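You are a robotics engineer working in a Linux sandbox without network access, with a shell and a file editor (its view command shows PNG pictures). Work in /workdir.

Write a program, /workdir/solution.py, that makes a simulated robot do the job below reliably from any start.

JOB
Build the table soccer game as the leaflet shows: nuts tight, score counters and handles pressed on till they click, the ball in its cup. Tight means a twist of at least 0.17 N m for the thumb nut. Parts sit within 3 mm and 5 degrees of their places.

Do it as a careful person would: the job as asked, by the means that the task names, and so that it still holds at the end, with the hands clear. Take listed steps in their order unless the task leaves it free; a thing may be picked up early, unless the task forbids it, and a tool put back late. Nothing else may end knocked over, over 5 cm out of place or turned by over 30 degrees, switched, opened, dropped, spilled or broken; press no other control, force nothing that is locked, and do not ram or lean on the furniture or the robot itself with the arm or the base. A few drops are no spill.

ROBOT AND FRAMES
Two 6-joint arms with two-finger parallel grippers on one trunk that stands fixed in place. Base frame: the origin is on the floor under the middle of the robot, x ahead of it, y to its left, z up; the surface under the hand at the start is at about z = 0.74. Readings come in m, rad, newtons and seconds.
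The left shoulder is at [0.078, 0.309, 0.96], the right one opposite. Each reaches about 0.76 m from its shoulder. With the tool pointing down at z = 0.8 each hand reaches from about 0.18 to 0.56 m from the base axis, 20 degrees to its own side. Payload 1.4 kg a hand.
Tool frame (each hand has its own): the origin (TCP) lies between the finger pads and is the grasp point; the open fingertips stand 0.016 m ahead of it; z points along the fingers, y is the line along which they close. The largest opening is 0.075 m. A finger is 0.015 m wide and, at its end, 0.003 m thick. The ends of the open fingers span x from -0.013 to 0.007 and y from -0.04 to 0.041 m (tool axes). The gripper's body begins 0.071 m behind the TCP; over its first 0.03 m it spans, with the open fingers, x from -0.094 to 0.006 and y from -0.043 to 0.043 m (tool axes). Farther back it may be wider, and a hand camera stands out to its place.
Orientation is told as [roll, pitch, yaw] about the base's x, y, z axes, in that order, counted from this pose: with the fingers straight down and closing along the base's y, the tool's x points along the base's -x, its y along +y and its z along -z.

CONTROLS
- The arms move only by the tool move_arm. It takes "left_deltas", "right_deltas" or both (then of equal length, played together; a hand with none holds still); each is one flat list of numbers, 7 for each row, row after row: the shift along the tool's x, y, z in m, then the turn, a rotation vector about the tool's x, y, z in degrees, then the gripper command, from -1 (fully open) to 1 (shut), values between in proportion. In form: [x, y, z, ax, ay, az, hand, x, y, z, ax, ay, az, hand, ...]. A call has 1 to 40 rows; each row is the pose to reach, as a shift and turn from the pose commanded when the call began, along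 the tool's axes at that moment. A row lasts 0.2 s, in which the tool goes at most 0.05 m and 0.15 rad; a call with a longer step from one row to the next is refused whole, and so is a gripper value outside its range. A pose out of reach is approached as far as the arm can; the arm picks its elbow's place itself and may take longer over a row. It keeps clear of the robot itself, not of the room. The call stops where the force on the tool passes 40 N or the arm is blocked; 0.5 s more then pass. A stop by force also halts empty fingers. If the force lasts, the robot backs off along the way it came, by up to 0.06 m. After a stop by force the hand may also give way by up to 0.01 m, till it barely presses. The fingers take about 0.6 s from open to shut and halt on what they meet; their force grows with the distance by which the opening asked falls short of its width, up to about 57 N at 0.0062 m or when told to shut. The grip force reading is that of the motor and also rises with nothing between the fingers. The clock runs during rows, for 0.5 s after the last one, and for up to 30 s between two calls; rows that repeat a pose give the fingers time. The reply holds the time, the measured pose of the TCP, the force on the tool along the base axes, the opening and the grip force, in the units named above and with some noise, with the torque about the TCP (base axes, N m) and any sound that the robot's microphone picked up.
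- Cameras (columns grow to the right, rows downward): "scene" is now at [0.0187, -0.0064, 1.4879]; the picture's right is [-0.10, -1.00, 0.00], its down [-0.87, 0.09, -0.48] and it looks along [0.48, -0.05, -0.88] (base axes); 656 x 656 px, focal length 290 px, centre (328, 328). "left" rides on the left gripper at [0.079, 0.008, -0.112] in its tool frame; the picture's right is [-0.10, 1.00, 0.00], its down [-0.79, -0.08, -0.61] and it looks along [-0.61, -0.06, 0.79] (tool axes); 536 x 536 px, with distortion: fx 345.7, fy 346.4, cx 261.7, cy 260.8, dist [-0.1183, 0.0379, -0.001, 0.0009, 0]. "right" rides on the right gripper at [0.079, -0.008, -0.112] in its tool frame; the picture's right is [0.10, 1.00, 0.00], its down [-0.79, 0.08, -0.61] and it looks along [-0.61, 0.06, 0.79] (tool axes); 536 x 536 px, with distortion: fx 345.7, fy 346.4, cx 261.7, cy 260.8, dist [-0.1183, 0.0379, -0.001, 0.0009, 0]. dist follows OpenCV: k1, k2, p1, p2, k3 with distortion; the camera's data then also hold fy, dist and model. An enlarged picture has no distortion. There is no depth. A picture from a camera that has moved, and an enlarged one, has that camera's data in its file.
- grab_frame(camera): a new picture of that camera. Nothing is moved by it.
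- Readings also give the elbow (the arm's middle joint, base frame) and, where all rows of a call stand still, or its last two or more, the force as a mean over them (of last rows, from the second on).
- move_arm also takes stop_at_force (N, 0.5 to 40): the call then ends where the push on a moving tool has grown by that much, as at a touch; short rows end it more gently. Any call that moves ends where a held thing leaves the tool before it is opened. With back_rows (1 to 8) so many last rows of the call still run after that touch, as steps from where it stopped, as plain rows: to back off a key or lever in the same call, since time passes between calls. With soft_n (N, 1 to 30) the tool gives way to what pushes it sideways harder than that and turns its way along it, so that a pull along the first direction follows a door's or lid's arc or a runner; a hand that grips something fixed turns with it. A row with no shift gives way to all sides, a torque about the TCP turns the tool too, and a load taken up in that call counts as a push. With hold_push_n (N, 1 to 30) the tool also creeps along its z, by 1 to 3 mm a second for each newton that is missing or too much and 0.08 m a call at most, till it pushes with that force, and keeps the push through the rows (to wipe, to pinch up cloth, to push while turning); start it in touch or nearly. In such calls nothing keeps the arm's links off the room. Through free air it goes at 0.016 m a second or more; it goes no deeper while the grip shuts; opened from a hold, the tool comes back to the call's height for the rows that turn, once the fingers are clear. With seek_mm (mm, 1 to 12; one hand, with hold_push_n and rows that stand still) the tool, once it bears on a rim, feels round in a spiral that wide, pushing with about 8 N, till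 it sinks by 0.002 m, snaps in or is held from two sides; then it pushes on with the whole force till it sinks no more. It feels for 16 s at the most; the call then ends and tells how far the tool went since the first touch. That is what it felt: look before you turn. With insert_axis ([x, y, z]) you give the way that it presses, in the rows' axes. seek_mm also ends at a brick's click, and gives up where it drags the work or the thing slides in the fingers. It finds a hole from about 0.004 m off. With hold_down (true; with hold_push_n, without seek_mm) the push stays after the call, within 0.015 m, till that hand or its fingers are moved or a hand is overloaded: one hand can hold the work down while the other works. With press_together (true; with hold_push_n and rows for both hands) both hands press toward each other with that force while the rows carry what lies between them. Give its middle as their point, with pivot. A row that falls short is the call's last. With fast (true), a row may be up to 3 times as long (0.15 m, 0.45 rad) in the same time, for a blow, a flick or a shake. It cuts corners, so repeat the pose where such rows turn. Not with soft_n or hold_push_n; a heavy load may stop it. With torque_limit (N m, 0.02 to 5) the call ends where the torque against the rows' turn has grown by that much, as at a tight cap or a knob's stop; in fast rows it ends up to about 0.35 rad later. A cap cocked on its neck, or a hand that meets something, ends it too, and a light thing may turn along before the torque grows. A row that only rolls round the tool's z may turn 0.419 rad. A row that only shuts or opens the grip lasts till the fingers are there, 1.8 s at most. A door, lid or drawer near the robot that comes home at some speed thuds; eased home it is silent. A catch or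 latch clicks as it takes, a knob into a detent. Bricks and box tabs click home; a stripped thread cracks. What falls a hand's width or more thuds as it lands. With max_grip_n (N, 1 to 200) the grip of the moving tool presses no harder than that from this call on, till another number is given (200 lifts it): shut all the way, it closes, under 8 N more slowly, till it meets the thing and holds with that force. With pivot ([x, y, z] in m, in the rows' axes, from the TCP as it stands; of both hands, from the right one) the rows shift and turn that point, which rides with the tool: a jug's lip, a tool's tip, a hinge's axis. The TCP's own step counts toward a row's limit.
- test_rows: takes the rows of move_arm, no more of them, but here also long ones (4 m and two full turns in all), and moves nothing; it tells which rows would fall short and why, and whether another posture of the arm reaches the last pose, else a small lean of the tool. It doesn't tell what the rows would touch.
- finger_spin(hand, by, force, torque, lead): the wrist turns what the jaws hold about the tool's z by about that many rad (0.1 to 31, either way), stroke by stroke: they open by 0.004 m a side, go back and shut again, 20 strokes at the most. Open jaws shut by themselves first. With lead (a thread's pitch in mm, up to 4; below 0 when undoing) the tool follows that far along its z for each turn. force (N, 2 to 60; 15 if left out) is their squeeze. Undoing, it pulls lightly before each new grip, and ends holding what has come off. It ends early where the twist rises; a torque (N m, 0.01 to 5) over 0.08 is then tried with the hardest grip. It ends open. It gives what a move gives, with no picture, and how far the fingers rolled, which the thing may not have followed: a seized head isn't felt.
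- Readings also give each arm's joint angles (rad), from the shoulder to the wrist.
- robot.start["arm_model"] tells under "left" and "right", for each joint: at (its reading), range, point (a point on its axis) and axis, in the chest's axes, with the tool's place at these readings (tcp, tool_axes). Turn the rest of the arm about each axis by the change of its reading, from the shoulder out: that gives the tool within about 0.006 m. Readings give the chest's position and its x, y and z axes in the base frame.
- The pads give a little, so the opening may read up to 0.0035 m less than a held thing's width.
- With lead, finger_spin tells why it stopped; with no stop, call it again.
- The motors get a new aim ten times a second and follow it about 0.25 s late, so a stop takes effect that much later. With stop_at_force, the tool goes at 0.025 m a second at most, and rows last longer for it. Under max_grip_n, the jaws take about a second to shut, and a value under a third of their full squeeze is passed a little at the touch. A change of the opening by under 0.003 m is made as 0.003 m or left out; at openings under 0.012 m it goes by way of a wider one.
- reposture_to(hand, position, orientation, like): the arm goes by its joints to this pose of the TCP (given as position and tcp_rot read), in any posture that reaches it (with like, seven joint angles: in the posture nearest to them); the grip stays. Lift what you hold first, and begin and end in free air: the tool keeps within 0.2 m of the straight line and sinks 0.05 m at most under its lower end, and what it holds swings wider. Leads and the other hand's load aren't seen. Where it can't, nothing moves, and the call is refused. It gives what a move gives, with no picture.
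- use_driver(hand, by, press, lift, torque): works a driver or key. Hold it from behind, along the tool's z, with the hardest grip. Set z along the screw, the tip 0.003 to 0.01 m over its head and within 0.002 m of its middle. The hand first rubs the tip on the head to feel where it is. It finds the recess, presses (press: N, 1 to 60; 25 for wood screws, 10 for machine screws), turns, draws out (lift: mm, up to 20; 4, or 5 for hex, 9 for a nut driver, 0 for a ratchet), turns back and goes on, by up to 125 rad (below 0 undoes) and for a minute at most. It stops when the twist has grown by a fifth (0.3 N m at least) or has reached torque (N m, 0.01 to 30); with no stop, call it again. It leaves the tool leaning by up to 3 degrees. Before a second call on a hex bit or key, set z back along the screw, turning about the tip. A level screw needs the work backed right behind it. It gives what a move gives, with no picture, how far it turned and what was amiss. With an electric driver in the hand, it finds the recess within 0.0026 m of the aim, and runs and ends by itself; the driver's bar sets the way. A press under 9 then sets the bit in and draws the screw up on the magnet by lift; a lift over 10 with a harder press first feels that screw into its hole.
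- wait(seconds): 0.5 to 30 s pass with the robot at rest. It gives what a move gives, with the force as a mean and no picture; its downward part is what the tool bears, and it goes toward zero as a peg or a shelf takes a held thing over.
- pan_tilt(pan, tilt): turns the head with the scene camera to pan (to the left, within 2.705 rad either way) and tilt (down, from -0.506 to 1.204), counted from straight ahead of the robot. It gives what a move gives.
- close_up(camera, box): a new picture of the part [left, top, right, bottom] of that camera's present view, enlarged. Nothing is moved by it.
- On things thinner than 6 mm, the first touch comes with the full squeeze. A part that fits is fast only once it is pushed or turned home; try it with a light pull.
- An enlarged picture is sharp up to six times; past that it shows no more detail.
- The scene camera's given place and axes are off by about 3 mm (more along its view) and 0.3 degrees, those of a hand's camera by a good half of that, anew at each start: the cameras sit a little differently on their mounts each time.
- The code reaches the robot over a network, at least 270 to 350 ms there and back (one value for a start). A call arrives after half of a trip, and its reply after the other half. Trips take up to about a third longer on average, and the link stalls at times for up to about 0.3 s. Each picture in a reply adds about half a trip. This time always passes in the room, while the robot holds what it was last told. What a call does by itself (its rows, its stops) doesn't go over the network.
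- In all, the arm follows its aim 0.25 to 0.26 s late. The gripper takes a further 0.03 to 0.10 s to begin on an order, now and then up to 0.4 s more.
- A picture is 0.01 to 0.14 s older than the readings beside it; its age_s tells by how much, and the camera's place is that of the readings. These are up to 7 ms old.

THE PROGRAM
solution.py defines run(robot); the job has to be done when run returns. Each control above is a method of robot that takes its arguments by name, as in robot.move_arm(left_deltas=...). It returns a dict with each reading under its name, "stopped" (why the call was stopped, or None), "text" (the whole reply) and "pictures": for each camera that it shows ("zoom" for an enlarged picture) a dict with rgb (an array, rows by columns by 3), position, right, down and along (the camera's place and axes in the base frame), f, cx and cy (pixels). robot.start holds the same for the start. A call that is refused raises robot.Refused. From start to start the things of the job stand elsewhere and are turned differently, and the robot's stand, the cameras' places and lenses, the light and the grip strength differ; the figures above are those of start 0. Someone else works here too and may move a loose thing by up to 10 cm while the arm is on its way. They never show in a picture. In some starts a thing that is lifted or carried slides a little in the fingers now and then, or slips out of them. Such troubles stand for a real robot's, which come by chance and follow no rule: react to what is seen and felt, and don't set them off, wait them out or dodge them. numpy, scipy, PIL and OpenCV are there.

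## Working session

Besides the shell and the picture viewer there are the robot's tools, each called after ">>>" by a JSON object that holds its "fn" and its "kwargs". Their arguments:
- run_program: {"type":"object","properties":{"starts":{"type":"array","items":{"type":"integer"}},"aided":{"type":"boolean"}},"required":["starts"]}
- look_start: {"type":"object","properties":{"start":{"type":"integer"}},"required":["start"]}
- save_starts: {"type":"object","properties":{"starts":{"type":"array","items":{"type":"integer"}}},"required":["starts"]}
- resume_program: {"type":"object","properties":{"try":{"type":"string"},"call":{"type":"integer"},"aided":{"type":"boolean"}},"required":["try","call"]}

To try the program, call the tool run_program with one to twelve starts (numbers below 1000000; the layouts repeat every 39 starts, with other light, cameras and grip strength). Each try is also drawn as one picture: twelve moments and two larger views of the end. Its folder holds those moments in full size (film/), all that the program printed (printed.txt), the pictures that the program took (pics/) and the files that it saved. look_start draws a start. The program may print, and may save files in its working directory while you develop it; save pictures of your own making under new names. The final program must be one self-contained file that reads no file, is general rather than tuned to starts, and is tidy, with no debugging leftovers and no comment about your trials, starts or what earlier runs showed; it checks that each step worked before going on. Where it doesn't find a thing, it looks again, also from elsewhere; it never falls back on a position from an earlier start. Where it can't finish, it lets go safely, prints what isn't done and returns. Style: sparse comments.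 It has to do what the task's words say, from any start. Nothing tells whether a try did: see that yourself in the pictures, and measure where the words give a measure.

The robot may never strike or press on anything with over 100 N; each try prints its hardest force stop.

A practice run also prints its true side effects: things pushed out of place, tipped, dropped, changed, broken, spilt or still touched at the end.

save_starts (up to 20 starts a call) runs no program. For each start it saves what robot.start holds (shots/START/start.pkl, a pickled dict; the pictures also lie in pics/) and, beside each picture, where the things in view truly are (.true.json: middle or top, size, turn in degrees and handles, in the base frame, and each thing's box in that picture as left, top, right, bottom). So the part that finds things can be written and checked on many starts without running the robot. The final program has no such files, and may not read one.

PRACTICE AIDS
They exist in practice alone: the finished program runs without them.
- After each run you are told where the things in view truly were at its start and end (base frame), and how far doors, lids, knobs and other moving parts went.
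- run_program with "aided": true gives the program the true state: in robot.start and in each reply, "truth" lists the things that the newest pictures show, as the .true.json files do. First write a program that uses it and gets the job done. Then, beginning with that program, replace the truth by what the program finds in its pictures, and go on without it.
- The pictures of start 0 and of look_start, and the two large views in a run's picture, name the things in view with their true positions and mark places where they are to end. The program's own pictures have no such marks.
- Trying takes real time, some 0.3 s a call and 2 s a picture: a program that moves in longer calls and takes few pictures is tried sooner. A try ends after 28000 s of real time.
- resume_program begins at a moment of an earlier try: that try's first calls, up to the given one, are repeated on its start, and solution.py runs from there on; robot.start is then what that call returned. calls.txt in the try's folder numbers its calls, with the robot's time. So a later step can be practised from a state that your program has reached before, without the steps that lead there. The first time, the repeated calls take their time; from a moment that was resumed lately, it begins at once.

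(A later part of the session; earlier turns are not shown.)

```bash
cd /workdir; ls; ls src dev; wc -l src/*; cat dev/x8.py; cat dev/_cfg.py; cat dev/final.py
```

```text
__pycache__
dev
pics
runs
shots
solution.py
src
start0
dev:
_c9.py
_cfg.py
ba.py
ba2.py
build.py
cal1.py
cal2.py
casefit.py
casefit2.py
ck.py
det.py
dr.sh
dry.py
e1.py
e2.py
e3.py
e4.py
env.py
faces.py
final.py
fric.py
fv.py
go.py
kin0.py
kinfit.py
kinfit0.py
lay.py
layouts.pkl
lf.sh
lg.sh
mont.py
mosaic.py
p_goal.py
p_rod.py
p_small.py
pfit.py
plot.py
pm.py
rec.py
recal.py
rp.py
sights.pkl
sights.py
sub.py
t.py
t2.py
t3.py
t4.py
t5.py
t6.py
t7.py
tq.py
vm.py
vt.py
x0.py
x1.py
x10.py
x2.py
x3.py
x4.py
x5.py
x6.py
x7.py
x8.py
x8_old.py
x9.py

src:
a_base.py
a_kin.py
b_solid.py
c_parts.py
c_tints.py
c_types.py
d_fit.py
e_arm.py
f_calib.py
g_find.py
h_scene.py
i_plan.py
j_hands.py
k_job.py
    71 src/a_base.py
    66 src/a_kin.py
    87 src/b_solid.py
    78 src/c_parts.py
    72 src/c_tints.py
   156 src/c_types.py
   210 src/d_fit.py
   335 src/e_arm.py
    80 src/f_calib.py
    84 src/g_find.py
   336 src/h_scene.py
   209 src/i_plan.py
   403 src/j_hands.py
   447 src/k_job.py
  2634 total


# ======================== dev scenarios
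class Cap(BaseException): pass
RISK, _rng, _P = {}, [None], [0.0]
_travel = Scene.travel
def _dropping(self, arm, T, rest=2, alone=True):
    if _TAPE[0].t > CAP: raise Cap()
    load = self.load(arm)
    key = load and next((k for k in RISK if k in load.kind.name and RISK[k] > 0), None)
    if key and alone and arm.exact and _rng[0].random() < _P[0]:
        self.park(self.other(arm))
        RISK[key] -= 1
        def cut(path, rest=1, **o):
            del arm.follow
            k = int(_rng[0].integers(4, 12) if _rng[0].random() < 0.5 else _rng[0].integers(4, max(len(path) - 5, 6)))
            k = min(k, len(path) - 3, 32)
            rows = arm.rows
            def opened(aims):
                r = np.array(rows(aims)).reshape(-1, 7); r[-3:, 6] = 1 - 2 * min(arm.width + 0.016, OPEN) / OPEN
                return r.ravel().tolist()
            arm.rows = opened
            try: arm.follow(path[:k + 3], rest=0)
            finally: del arm.rows
            log('TEST DROP', load.kind.name, k, 'of', len(path), load.pose[:3, 3] * 1000)
            return False
        arm.follow = cut
    return _travel(self, arm, T, rest, alone)
Scene.travel = _dropping


def run(robot):
    robot = Tape(robot)
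    S = Job(robot)
    start = int(os.getcwd().split('start')[-1])
    steps, drops, _P[0], light = PLANS.get(start, (range(8), {}, 0, False))
    _rng[0] = np.random.default_rng(start)
    ball = drops.pop('ball', 0); RISK.update(drops)
    S.steps = [S.steps[i][:1] if light and i in (4, 5, 6) else S.steps[i] for i in steps]
    if light: S.screw = S.clamp = S.centre = lambda seat: None
    try:
        S.survey(); checkpoint(S, True)
        for step in S.steps:
            t0 = robot.t
            if light: S.overdue = lambda: robot.t > t0 + STEP_CAP
            if step[0].kind is BALL: RISK['ball'] = ball
            try: S.work_through(step)
            except Exception as e:
                log('GAVE UP', e, '' if isinstance(e, Trouble) else traceback.format_exc()); print('GAVE UP', repr(e)); checkpoint(S)
                if not GO_ON: break
                try: S.regroup()
                except Trouble: pass
        S.finish()
        log('END', [s.name for s in S.seats() if not s.done]); print('not done:', [s.name for s in S.seats() if not s.done])
    except (Exception, Cap):
        log(traceback.format_exc()); print(traceback.format_exc()[-300:]); checkpoint(S)
CAP, STEP_CAP, GO_ON = 3100, 1000, True
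PLANS = {s: ((0, 1, 2, 3), {'goal': 3, 'rod': 4, 'rail': 4}, 0.6, True) for s in range(121, 127)}
PLANS.update({s: ((1, 3, 4, 5, 6, 7), {'rail': 2, 'nut': 2, 'counter': 3, 'handle': 3, 'ball': 1}, 0.7, True) for s in range(127, 131)})
# final.py: builds solution.py without the dev statements
import ast,glob,sys
src=''.join(open(f).read() for f in sorted(glob.glob('/workdir/src/*.py')))
drop=set()
for n in ast.walk(ast.parse(src)):
    if isinstance(n,ast.Expr) and isinstance(n.value,ast.Call) and getattr(n.value.func,'id','') in ('log','checkpoint'):
        drop|=set(range(n.lineno,n.end_lineno+1))
lines=[l for i,l in enumerate(src.split('\n'),1) if i not in drop and not l.endswith('# dev')]
src='\n'.join(lines)
import re
src=re.sub(r'\n*(\n# -{20,} [^\n]*\n)',r'\n\n\1',src); src=re.sub(r'\n{4,}','\n\n\n',src).rstrip()+'\n'
tree=ast.parse(src)
for f in ast.walk(tree):
    if isinstance(f,ast.FunctionDef):
        st={n.id for n in ast.walk(f) if isinstance(n,ast.Name) and isinstance(n.ctx,ast.Store)}|{a.arg for a in f.args.args}
        ld={n.id for n in ast.walk(f) if isinstance(n,ast.Name) and isinstance(n.ctx,ast.Load)}
        u=st-ld-{'_','self'}
        if u: print('unused in',f.name,u)
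names=[n.id for n in ast.walk(tree) if isinstance(n,ast.Name) and isinstance(n.ctx,ast.Load)]+[n.attr for n in ast.walk(tree) if isinstance(n,ast.Attribute)]
for n in ast.walk(tree):
    if isinstance(n,(ast.FunctionDef,ast.ClassDef)) and n.name not in names and not n.name.startswith('__') and n.name!='run': print('never used',n.name)
for n in tree.body:
    if isinstance(n,ast.Assign):
        for t in ast.walk(n):
            if isinstance(t,ast.Name) and isinstance(t.ctx,ast.Store) and t.id not in names: print('never used',t.id)
open(sys.argv[1] if len(sys.argv)>1 else '/workdir/solution.py','w').write(src)
print(len(src.splitlines()),'lines, longest',max(map(len,src.splitlines())))
```

```bash
cd /workdir; cat src/j_hands.py
```

```text
# ---------------------------------------------------------------- handling things

def hollow(kind, view, T, end, others):
    """Whether the goal's side or the handle's end that faces the camera is the open one; None if that is unclear."""
    if kind is GOAL:
        P = np.array([(15 * end, y, z) for y in range(-16, 17, 2) for z in range(-18, -3)]) * MM
    else:
        P = np.array([(x / 2, 31 * end, z / 2) for x in range(-12, 13) for z in range(-12, 13)]) * MM
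    if view.shows(put(T, P), others).mean() < 0.9:
        return None
    colours = view.sample(view.pixels(put(T, P)))
    if kind is GOAL:
        rg, gb, light = ratios(colours)
        return np.median(rg + gb) > 0.2 * np.percentile(light, 90) / np.percentile(light, 20)
    grey = cv2.GaussianBlur(colours.mean(-1).reshape(25, 25), (0, 0), 1.5).ravel() + 1
    darkest = grey[norm(P[:, ::2], axis=1) < 0.004].min() / np.median(grey)
    return None if 0.62 < darkest < 0.82 else darkest < 0.82


class Hands(Scene):
    """Finding, taking, carrying and setting down."""

    fumbles = 0

    def taken(self, *but):
        return footprint(self.bodies(*but)) | ~self.table | (self.heights > 0)

    def measure(self, thing, views, spread, T=None):
        """Fits a thing's pose. Its apparent size, which blur and shadows falsify, counts for little."""
        T = thing.pose if T is None else T
        ray = T[:3, :3].T @ (T[:3, 3] - views[0].pose[:3, 3]) * 0.35 * MM / thing.kind.radius
        wide = spread + np.pad(np.outer(ray, ray), (0, 3))
        others = self.bodies(thing)
        found = fit(views, thing.body, T, wide, others, thing.kind.tint, 0.4)
        likeness, found.shown = views[0].likeness(thing.kind, found.pose, others)
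        in_shade = thing.kind in RODS and thing.base in self.arms
        found.score = np.sqrt(found.edges * max(likeness, 0.6 * in_shade))
        found.pose = nudge(T, spread @ np.linalg.solve(wide, gap(T, found.pose)))
        log("  fit", thing.kind.name, mmd(gap(T, found.pose)), round(found.score, 2), '=', round(found.edges, 2), round(likeness, 2), round(found.count))
        return found

    def check(self, thing, views):
        """Whether a thing at rest shows about where it should; its pose is then corrected."""
        racked = thing.kind in RODS and thing.base is not None and thing.pose[2, 2] > 0.7
        for mm in (2.5, 8):
            spread = thing.kind.spread(thing.pose, mm, mm * min(0.04 / thing.kind.radius, 1), 1.2)
            found = self.measure(thing, views, spread + racked * loose(0, [0, 2 * mm, 0]))
            if found.score > max(0.58 - 0.08 * thing.doubts, 0.42):
                roll = gap(thing.pose, found.pose)[4] * racked
                thing.move(nudge(found.pose, [0, 0, 0, 0, -roll, 0]), thing.base)
                if found.score > 0.8:
                    thing.doubts = min(thing.doubts, 2)
                return True
        if found.shown > 0.2:
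            self.ghosts.append((thing.kind, thing.pose))
        return False

    def hunt(self, kind, around):
        """Searches ever farther from a point for a thing of this kind that is not yet known."""
        def belief(offer):
            """Its worth, less for each time that such a thing was wrongly supposed there, above all lying the same way."""
            worth, thing = offer
            near = [T for k, T in self.ghosts if k is kind and norm((thing.pose - T)[:3, 3]) < 0.015]
            return worth * np.prod([0.4 if min(norm(gap(T @ S, thing.pose)[3:]) for S in kind.twins) < 0.5 else 0.85 for T in near])

        views = []
        for radius, least in ((0.04, 0.25), (0.12, 0.2), (0.28, 0.17), (1.5, 0.12), (1.5, 0.02)):
            wanted = (norm(CELLS - around[:2], axis=2) < radius + kind.radius) & (distance_from(self.table) < 0.02) & (REACH < 0.8)
            bases = [(base, floors) for base, floors in ((self.case, (0.015, 0.025, 0.06, 0.07)), (self.rack, (0.01, 0.05)))
                     if (wanted & footprint([(base.body, base.pose)])).any()]
            for rank, arm in enumerate(self.nearest(around)):
                new = list(self.sweep(arm, wanted, 10, views, 0.25 if radius + kind.radius < 0.1 else 0.31))
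                views += new
                if not views or rank and not new:
                    continue
                offers = [offer for base, floors in [(None, (0.0, 0.025 if kind.radius > 0.1 else 0.01)), *bases] for offer in self.candidates(
                    Chart(views, self.bodies(), base), kind, 4 if base else 12, ~wanted | (self.heights > 0), floors=floors)]
                for offer in sorted(offers, key=belief, reverse=True)[:6]:
                    thing = offer[1]
                    log("  offer", kind.name, thing.pose[:3, 3] * 1000, round(np.degrees(yaw_of(thing.pose))), round(offer[0], 2), round(belief(offer), 2), bool(thing.base))
                    if belief(offer) > least and norm(thing.pose[:2, 3] - around[:2]) < radius + 0.015:
                        self.things.append(thing)
                        if not thing.perched and belief(offer) > 0.3 or self.locate(thing):
                            log("found", kind.name, thing.pose[:3, 3] * 1000, round(np.degrees(yaw_of(thing.pose))), round(offer[0], 2))
                            return thing
                        self.things.remove(thing)
                        self.ghosts += [(kind, thing.pose)] * 2
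        raise Trouble(f"a {kind.name} was not found")

    def locate(self, thing):
        """Measures from two sides a thing that may lie at any height and slant. False if it does not show."""
        views, spread = self.overlook(thing.pose[:3, 3], 0.24, 2), thing.kind.spread(thing.pose, 6, 4, *((8, 8) if thing.perched else ()))
        found = max((self.measure(thing, order, spread) for order in (views, views[::-1])), key=lambda found: found.score)
        lying = thing.kind.settled(found.pose)
        if found.score > 0.5:
            thing.move(found.pose if thing.base or found.pose[2, 3] > lying[2, 3] else lying, thing.base)
        return found.score > 0.5 and not thing.buried()

    def recover(self, thing):
        """Forgets a thing that is not where it was thought to be, and finds it again."""
        if thing is not self.case and not thing.fast:
            self.things.remove(thing)
            self.hunt(thing.kind, thing.pose[:3, 3]).doubts = thing.doubts + 1

    def find_case(self):
        case = self.case
        for distance in (0.3, 0.4, 0.45):
            views = self.overlook(case.pose[:3, 3], distance)
            best = self.measure(case, views, CASE.spread(case.pose, 8, 4))
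            if best.score < 0.72:
                best = max(best, find_landmark(views[0], CASE), key=lambda found: found.score)
            if best.score > 0.55:
                case.doubts = 0
                return case.move(CASE.settled(best.pose))
        raise Trouble("the case was not found")

    def face(self, thing):
        """Looks from the side to learn which way round a goal or a handle lies."""
        axis, middle, room = int(thing.kind is HANDLE), thing.pose[:3, 3], self.room()
        if abs(thing.pose[2, axis]) > 0.7:
            thing.faced = True
            return
        yaws = np.degrees(np.arctan2(*thing.pose[1::-1, axis])) + np.array([0, -20, 20, -40, 40])
        offers = [(arm, T) for distance in (0.22, 0.3) for arm in self.nearest(middle)
                  for T in arm.viewpoints(middle, distance, (45, 55), np.r_[yaws, yaws + 180])]
        offers = ((arm, T) for arm, T in offers if room.around(hand_at(75), T) > 0.015 and self.headroom(T, hand_at(75).corners) > -0.07)
        for arm, T in itertools.islice(offers, 0, 30, 5):
            arm.opening = OPEN
            self.travel(arm, T)
            view = self.look(arm, thing.box(0.015))
            if not self.check(thing, [view]):
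                break
            end = np.sign(put(inv(thing.pose), view.pose[:3, 3])[axis])
            opened = hollow(thing.kind, view, thing.pose, end, self.bodies(thing))
            log("  face", thing.kind.name, end, opened)
            if opened is not None:
                thing.move(thing.pose @ frame(R=HALF["z"]) if opened == (end > 0) else thing.pose, thing.base)
                thing.faced = True
                return
        self.recover(thing)

    def approach(self, arm, thing, W):
        """Takes the open hand over a pose at a thing. False if the thing does not show there; it is then searched for."""
        if self.overdue():
            raise Trouble("it takes too long")
        arm.opening, room = OPEN, self.room()
        poses = [arm.lifted(W, rise) for rise in (0.06, 0.08, 0.1)]
        self.travel(arm, next((T for T in poses if room.around(hand_at(75), T) > 0.006), poses[-1]))
        if self.check(thing, [self.look(arm, thing.box(0.02))]):
            return True
        self.misses.append(W)
        self.recover(thing)
        return False

    def descend(self, arm, thing, grasp, rise, play):
        """Lines the fingers up over a pose on a thing, to within a play along the tool's axes, and lowers them to it."""
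        arm.follow(arm.paced(arm.shaft(shifted(thing.pose @ grasp, Z * (rise + 0.009)), arm.pose)[::-1], 0.7), rest=0)
        bias = np.zeros(3)
        for _ in range(6):
            W = shifted(thing.pose @ grasp, Z * rise)
            arm.peck(shifted(W, -bias), -Z)
            bias += 0.8 * (arm.pose - W)[:3, 3]
            self.check(thing, [self.look(arm, thing.box(0.01))])
            miss = gap(shifted(thing.pose @ grasp, Z * rise), arm.pose)
            log("  hover", mmd(miss))
            if np.all(np.abs(miss[:3]) < play):
                break
        arm.peck(shifted(thing.pose @ grasp, Z * rise - bias), -Z, rise)
        return thing.pose @ grasp

    def take(self, thing, hop):
        """Grips a thing. False if it lay elsewhere than thought, so that the grip has to be chosen anew."""
        arm, planned = hop.arm, thing.pose
        if not self.approach(arm, thing, planned @ hop.grasp):
            return False
        if norm(thing.box() - put(planned, put(inv(thing.pose), thing.box())), axis=1).max() > 0.008:
            return False
        arm.grip(hop.openings[0])
        rise = put(thing.pose, thing.body.corners)[:, 2].max() + 0.003 - put(thing.pose @ hop.grasp, hand_at(75).corners)[:, 2].min()
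        W = self.descend(arm, thing, hop.grasp, max(rise, 0.008), (0.0035, max((arm.opening - hop.width) / 2 - 0.002, 0.0008), 0.0035))
        log("  at grasp", mmd(gap(W, arm.pose)))
        if 0.0012 < -gap(W, arm.pose)[2] < 0.006:
            arm.ramp(arm.aim + arm.reading_for(W) - arm.q)
            log("  at grasp again", mmd(gap(W, arm.pose)))
        if arm.pose[2, 3] - W[2, 3] < 0.004:
            arm.shut(max_grip_n=thing.kind.squeeze)
            log("  width", arm.width * 1000, hop.width * 1000, mmd(gap(W, arm.pose)))
            flanges = 0.012 * (thing.kind is GOAL and hop.width > 0.05)
            if hop.width - 0.005 < arm.width < hop.width + flanges + 0.0035:
                slid = gap(np.eye(4), inv(arm.pose) @ W) * [1, 0, 1, 0, 1, 0]
                thing.move(arm.pose @ nudge(np.eye(4), slid) @ inv(hop.grasp), arm)
                thing.gripped, thing.rested, thing.score, thing.doubts, self.fumbles = thing.local, planned, 0, 0, 0
                return True
        thing.doubts += 1
        self.fumbles += 1
        self.misses.append(W)
        self.ghosts.append((thing.kind, thing.pose))
        self.let_go(arm, hop.openings[0])
        if thing.base is None:
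            self.recover(thing)
        return False

    def let_go(self, arm, opening):
        arm.relax()
        arm.grip(opening)
        arm.glide(arm.lifted(arm.pose, 0.035), 0.4, rest=0)

    def feel(self, thing, views):
        """Measures how a thing sits in the hand."""
        arm = thing.base
        pinch = inv(thing.gripped) @ frame(PAD)
        J = np.kron(np.eye(2), pinch[:3, :3])
        J[:3, 3:] = np.cross(np.eye(3), pinch[:3, 3]) @ pinch[:3, :3]
        near, far = (J @ loose([mm, 1, mm], [0.7, degrees, 1]) @ J.T for mm, degrees in ((1.5, 1.5), (5, 6)))
        found = self.measure(thing, views, near, arm.pose @ thing.gripped)
        if found.score < 0.7:
            slipped = self.measure(thing, views, far)
            if slipped.score > found.score + 0.06:
                found, thing.gripped = slipped, inv(arm.pose) @ slipped.pose
        thing.score = found.score
        if found.score > 0.45:
            thing.move(found.pose, arm)

    def lay(self, thing, pose, opening):
        arm = thing.base
        self.travel(arm, arm.lifted(pose @ inv(thing.local), 0.02))
        if arm.width < 0.002:
            raise Trouble(f"the {thing.kind.name} was dropped")
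        self.feel(thing, [self.look(arm, thing.box(0.005))])
        arm.glide(shifted(pose @ inv(thing.local), -Z * 0.003), 0.25, free=False)
        log("  laid", mmd(gap(pose, thing.pose)))
        thing.move(thing.kind.settled(thing.pose))
        thing.faced &= thing.kind is not GOAL or thing.pose[2, :3] @ thing.rested[2, :3] > 0.7
        self.let_go(arm, np.clip(arm.width + 0.006, opening, OPEN))

    def put_down(self, thing):
        """Lays the thing in a hand on a free spot nearby, as low as the fingers allow."""
        arm, room = thing.base, self.room(thing)
        placed, _, costs = free_spots(thing.kind, self.taken(thing))
        rises = np.maximum(-underside(placed @ inv(thing.local), arm.hand), 0)
        placed[:, 2, 3] += rises
        W = placed @ inv(thing.local)
        costs = costs + tilt_of(W) / 20 + 3 * norm((W - arm.pose)[:, :3, 3], axis=1) + 300 * rises
        for i in np.argsort(costs):
            if arm.handy(W[i], 0.05):
                opening = widest(room, W[i], arm.width)[0]
                if opening:
                    return self.lay(thing, placed[i], opening)
        raise Trouble(f"there is no room for the {thing.kind.name}")

    def regroup(self):
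        """Frees the hands after a mishap, and looks for what may have moved."""
        for arm in self.arms:
            if self.load(arm) is None and self.headroom(arm.pose, arm.hand.corners) < -0.01:
                self.let_go(arm, arm.opening)
        for arm in self.arms:
            thing = self.load(arm)
            if thing and arm.holding():
                if self.case.doubts:
                    arm.glide(arm.lifted(arm.pose, 0.05), 0.4)
                    self.find_case()
                self.put_down(thing)
            elif thing:
                self.recover(thing)
        for thing in self.things:
            thing.doubts = min(thing.doubts, 3)
        del self.misses[-3::-3]
        self.find_case()

    def haul(self, arm, poses, force):
        """Drags what the hand grips, and adds what the load holds back to the commands. False if it sticks."""
        arm.ramp(arm.aim + arm.effort(arm.q, force))
        for step, T in enumerate(poses + poses[-1:] * 5):
            moved = arm.ramp(arm.reading_for(T) + arm.aim - arm.q, 3)
            miss = norm((arm.pose - T)[:2, 3]) if moved else np.inf
            if miss > 0.028 or step > len(poses) and miss < 0.004:
                break
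        arm.relax()
        return miss < 0.008

    def fetch(self, thing):
        """Drags a thing that no hand can grip where it lies, or finds that it lies elsewhere. False if neither."""
        self.fumbles = 0
        fixed = footprint([(t.body, t.pose) for t in self.things if t.kind in (CASE, RACK, RING)]) | (distance_from(self.table) > 0.02)
        plan = thing.kind is not BALL and not thing.base and tow(self.arms, self.room(thing), thing, fixed, self.taken(thing))
        if not plan:
            shows = self.check(thing, self.overlook(thing.pose[:3, 3], 0.24, 2))
            if not shows:
                self.recover(thing)
            return not shows
        (arm, W, shift), planned = plan, thing.pose
        log("tow", thing.kind.name, arm.side, W[:3, 3] * 1000, tilt_of(W).round(), shift * 1000)
        if not self.approach(arm, thing, W):
            return True
        self.misses.append(W)
        arm.grip(0)
        W = self.descend(arm, thing, inv(thing.pose) @ shifted(W, (thing.pose - planned)[:3, 3]), 0.005, 0.002)
        aims = arm.bear(arm.line(W, shifted(W, shift), 0.2), 2 * unit(shift) - 5 * Z)
        if arm.ramp(aims[0], 6):
            arm.send(aims + aims[-1:])
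            thing.move(shifted(thing.pose, (arm.pose - W)[:3, 3] * [1, 1, 0]))
        log("  towed", mmd(gap(shifted(W, shift), arm.pose)))
        self.let_go(arm, 0)
        self.recover(thing)
        return True

    # ------------------------------------------------------------ fitting parts into the case

    def sight(self, arm, thing):
        """Measures the case, and a thing in the hand, in the same pictures."""
        views = [self.look(arm), self.look(arm, thing.box(0.02))]
        for mm in (1.5, 8):
            found = self.measure(self.case, views, loose(mm, [0.4, 0.4, mm / 3]))
            if found.score > 0.72:
                self.case.move(found.pose)
                break
        if found.score < 0.4 and found.shown > 0.25 or found.edges < 0.5 and found.count > 25:
            self.case.doubts = 1
            raise Trouble("the case is not where it was")
        if thing.base is arm and arm.width > 0.002:
            self.feel(thing, views[::-1])
        return views

    def enter(self, thing, seat, local):
        """Lines the thing in the hand up with a seat, and pecks at it till it has found its way in."""
        def peck(aside, depth):
            W = shifted(self.case.pose @ local, aside) @ inv(thing.local)
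            arm.peck(frame(W[:3, 3] - bias[0], turn(-bias[1]) @ W[:3, :3]), way, depth)
            miss, twist = (arm.pose - W)[:3, 3], rotvec(arm.pose[:3, :3] @ W[:3, :3].T)
            bias[:] += 0.3 * np.array([miss - way * (miss @ way), way * (twist @ way)]) if depth else 0.7 * np.array([miss, twist])
            self.sight(arm, thing)
            off = (thing.pose - self.case.pose @ local)[:3, 3]
            log("  peck", round(depth * 1000), "sunk", round((off @ way + seat.depth) * 1000, 1), "track", miss * 1000, "off", mmd(gap(self.case.pose @ local, thing.pose)))
            return off @ way + seat.depth, norm((off - way * (off @ way)) @ (self.case.pose @ seat.local)[:3, :3] / seat.leeway[:3] / MM)

        def hopeless():
            return arm.width < 0.002 or arm.slack(self.case.pose @ local @ inv(thing.local)) < 0

        arm, bias, way = thing.base, np.zeros((2, 3)), self.case.pose[:3, :3] @ seat.way
        for _ in range(3):
            if hopeless() or peck(-way * (seat.depth + 0.003), 0)[1] < 0.8:
                break
        tries = 0
        for _ in range(16):
            if hopeless():
                return False
            aside = MM * np.sqrt(max(tries - 2, 0)) * 0.9 * turn(way * 2.4 * tries) @ self.case.pose[:3, 0]
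            sunk, astray = peck(aside - way * seat.depth, max(seat.catch, -MM) + 0.004)
            if sunk > seat.catch and astray < (2 if seat.depth else 1.2):
                return True
            tries += 1
            if seat.kind is NUT and -0.006 < sunk < -0.0015:
                # It met the post early, so it hangs lower in the fingers than it seems to.
                lower = frame(-sunk * way @ arm.pose[:3, :3])
                thing.local, thing.gripped, tries = lower @ thing.local, lower @ thing.gripped, min(tries, 2)
        return False

    def slide(self, thing, seat, local):
        """Slides the thing in the hand on to its place, and shakes it where it sticks. False if it stays stuck."""
        arm, bias, way = thing.base, np.zeros(3), self.case.pose[:3, :3] @ seat.way
        for attempt in range(6):
            miss = (thing.pose - self.case.pose @ local)[:3, 3]
            log("  slide", round(-miss @ way * 1000, 1), mmd(gap(self.case.pose @ local, thing.pose)))
            home = -miss @ way < seat.spare + 0.0003 * (attempt - 1)
            if home or attempt == 5 or arm.width < 0.002:
                return home
            bias += 0.7 * (miss - way * (miss @ way)) * (attempt > 0)
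            W = self.case.pose @ local @ inv(thing.local)
            back = np.clip(seat.depth + miss @ way - seat.catch, 0, 0.005)
            eased = [shifted(W, way * (miss @ way - back) - bias)] * (attempt > 1)
            poses = [arm.pose, *eased, shifted(W, -bias)]
            aims = arm.leading([q for A, B in zip(poses, poses[1:]) for q in arm.line(A, B, 0.12)])
            push = arm.effort(arm.q, way * (attempt + 1) * (0.7 - 0.6 * way[2]))
            shake = [RUN_UP * 0.3 * attempt * np.array([1, 0, 0, 0, 1, 1]) * s for s in (1, 1, -1, -1, 1, 1, -1, -1, 0) if attempt > 1]
            arm.send(aims + [aims[-1] + push + s for s in shake + [0, 0]])
            if (W - arm.pose)[:3, 3] @ way > seat.spare:
                self.sight(arm, thing)

    def press(self, loads, limit):
        """Pushes ever harder with each arm along its way, up to a limit. True once something clicks."""
        starts, first, ways = {arm: arm.pose for arm in loads}, next(iter(loads)), np.array(list(loads.values()))
        clicks, leads = first.clicks, {arm: np.clip(arm.aim - arm.q, -1.2 * RUN_UP, 1.2 * RUN_UP) for arm in loads}
        for force in np.r_[1, 2, 4, np.arange(6, limit, 3), limit, limit]:
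            moved = np.array([(arm.strained - starts[arm])[:3, 3] for arm in loads])
            along = np.sum(moved * ways, 1, keepdims=True)
            astray = moved - ways * along
            if first.clicks > clicks or norm(astray, axis=1).max() > 0.01 or np.abs(along).max() > 0.03:
                break
            postures = {arm: arm.reading_for(shifted(starts[arm], shift)) for arm, shift in zip(loads, ways * along.mean() - astray)}
            aims = {arm: q + leads[arm] + arm.effort(q, loads[arm] * force) for arm, q in postures.items()}
            rows = 2 + int(max(np.abs(aim - arm.aim).max() for arm, aim in aims.items()) / 0.03)
            if not drive({arm: [*np.linspace(arm.aim, aim, rows + 1)[1:], aim] for arm, aim in aims.items()}):
                break
            log("  press", round(force, 1), [((arm.strained - starts[arm])[:3, 3] * 1000, arm.reply[arm.side + "_contact_force"]) for arm in loads])
        else:
            if first.clicks == clicks and limit < 30:
                drive({arm: [arm.aim] * 15 for arm in loads}, hold_push_n=30, press_together=len(loads) > 1)
                log("  held", [((arm.strained - starts[arm])[:3, 3] * 1000, arm.reply[arm.side + "_contact_force"]) for arm in loads], first.reply["text"][:300])
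                for arm in loads:
                    arm.anchor()
        drive({arm: list(np.linspace(arm.aim, arm.q, 7)[1:]) for arm in loads})
        return first.clicks > clicks
```

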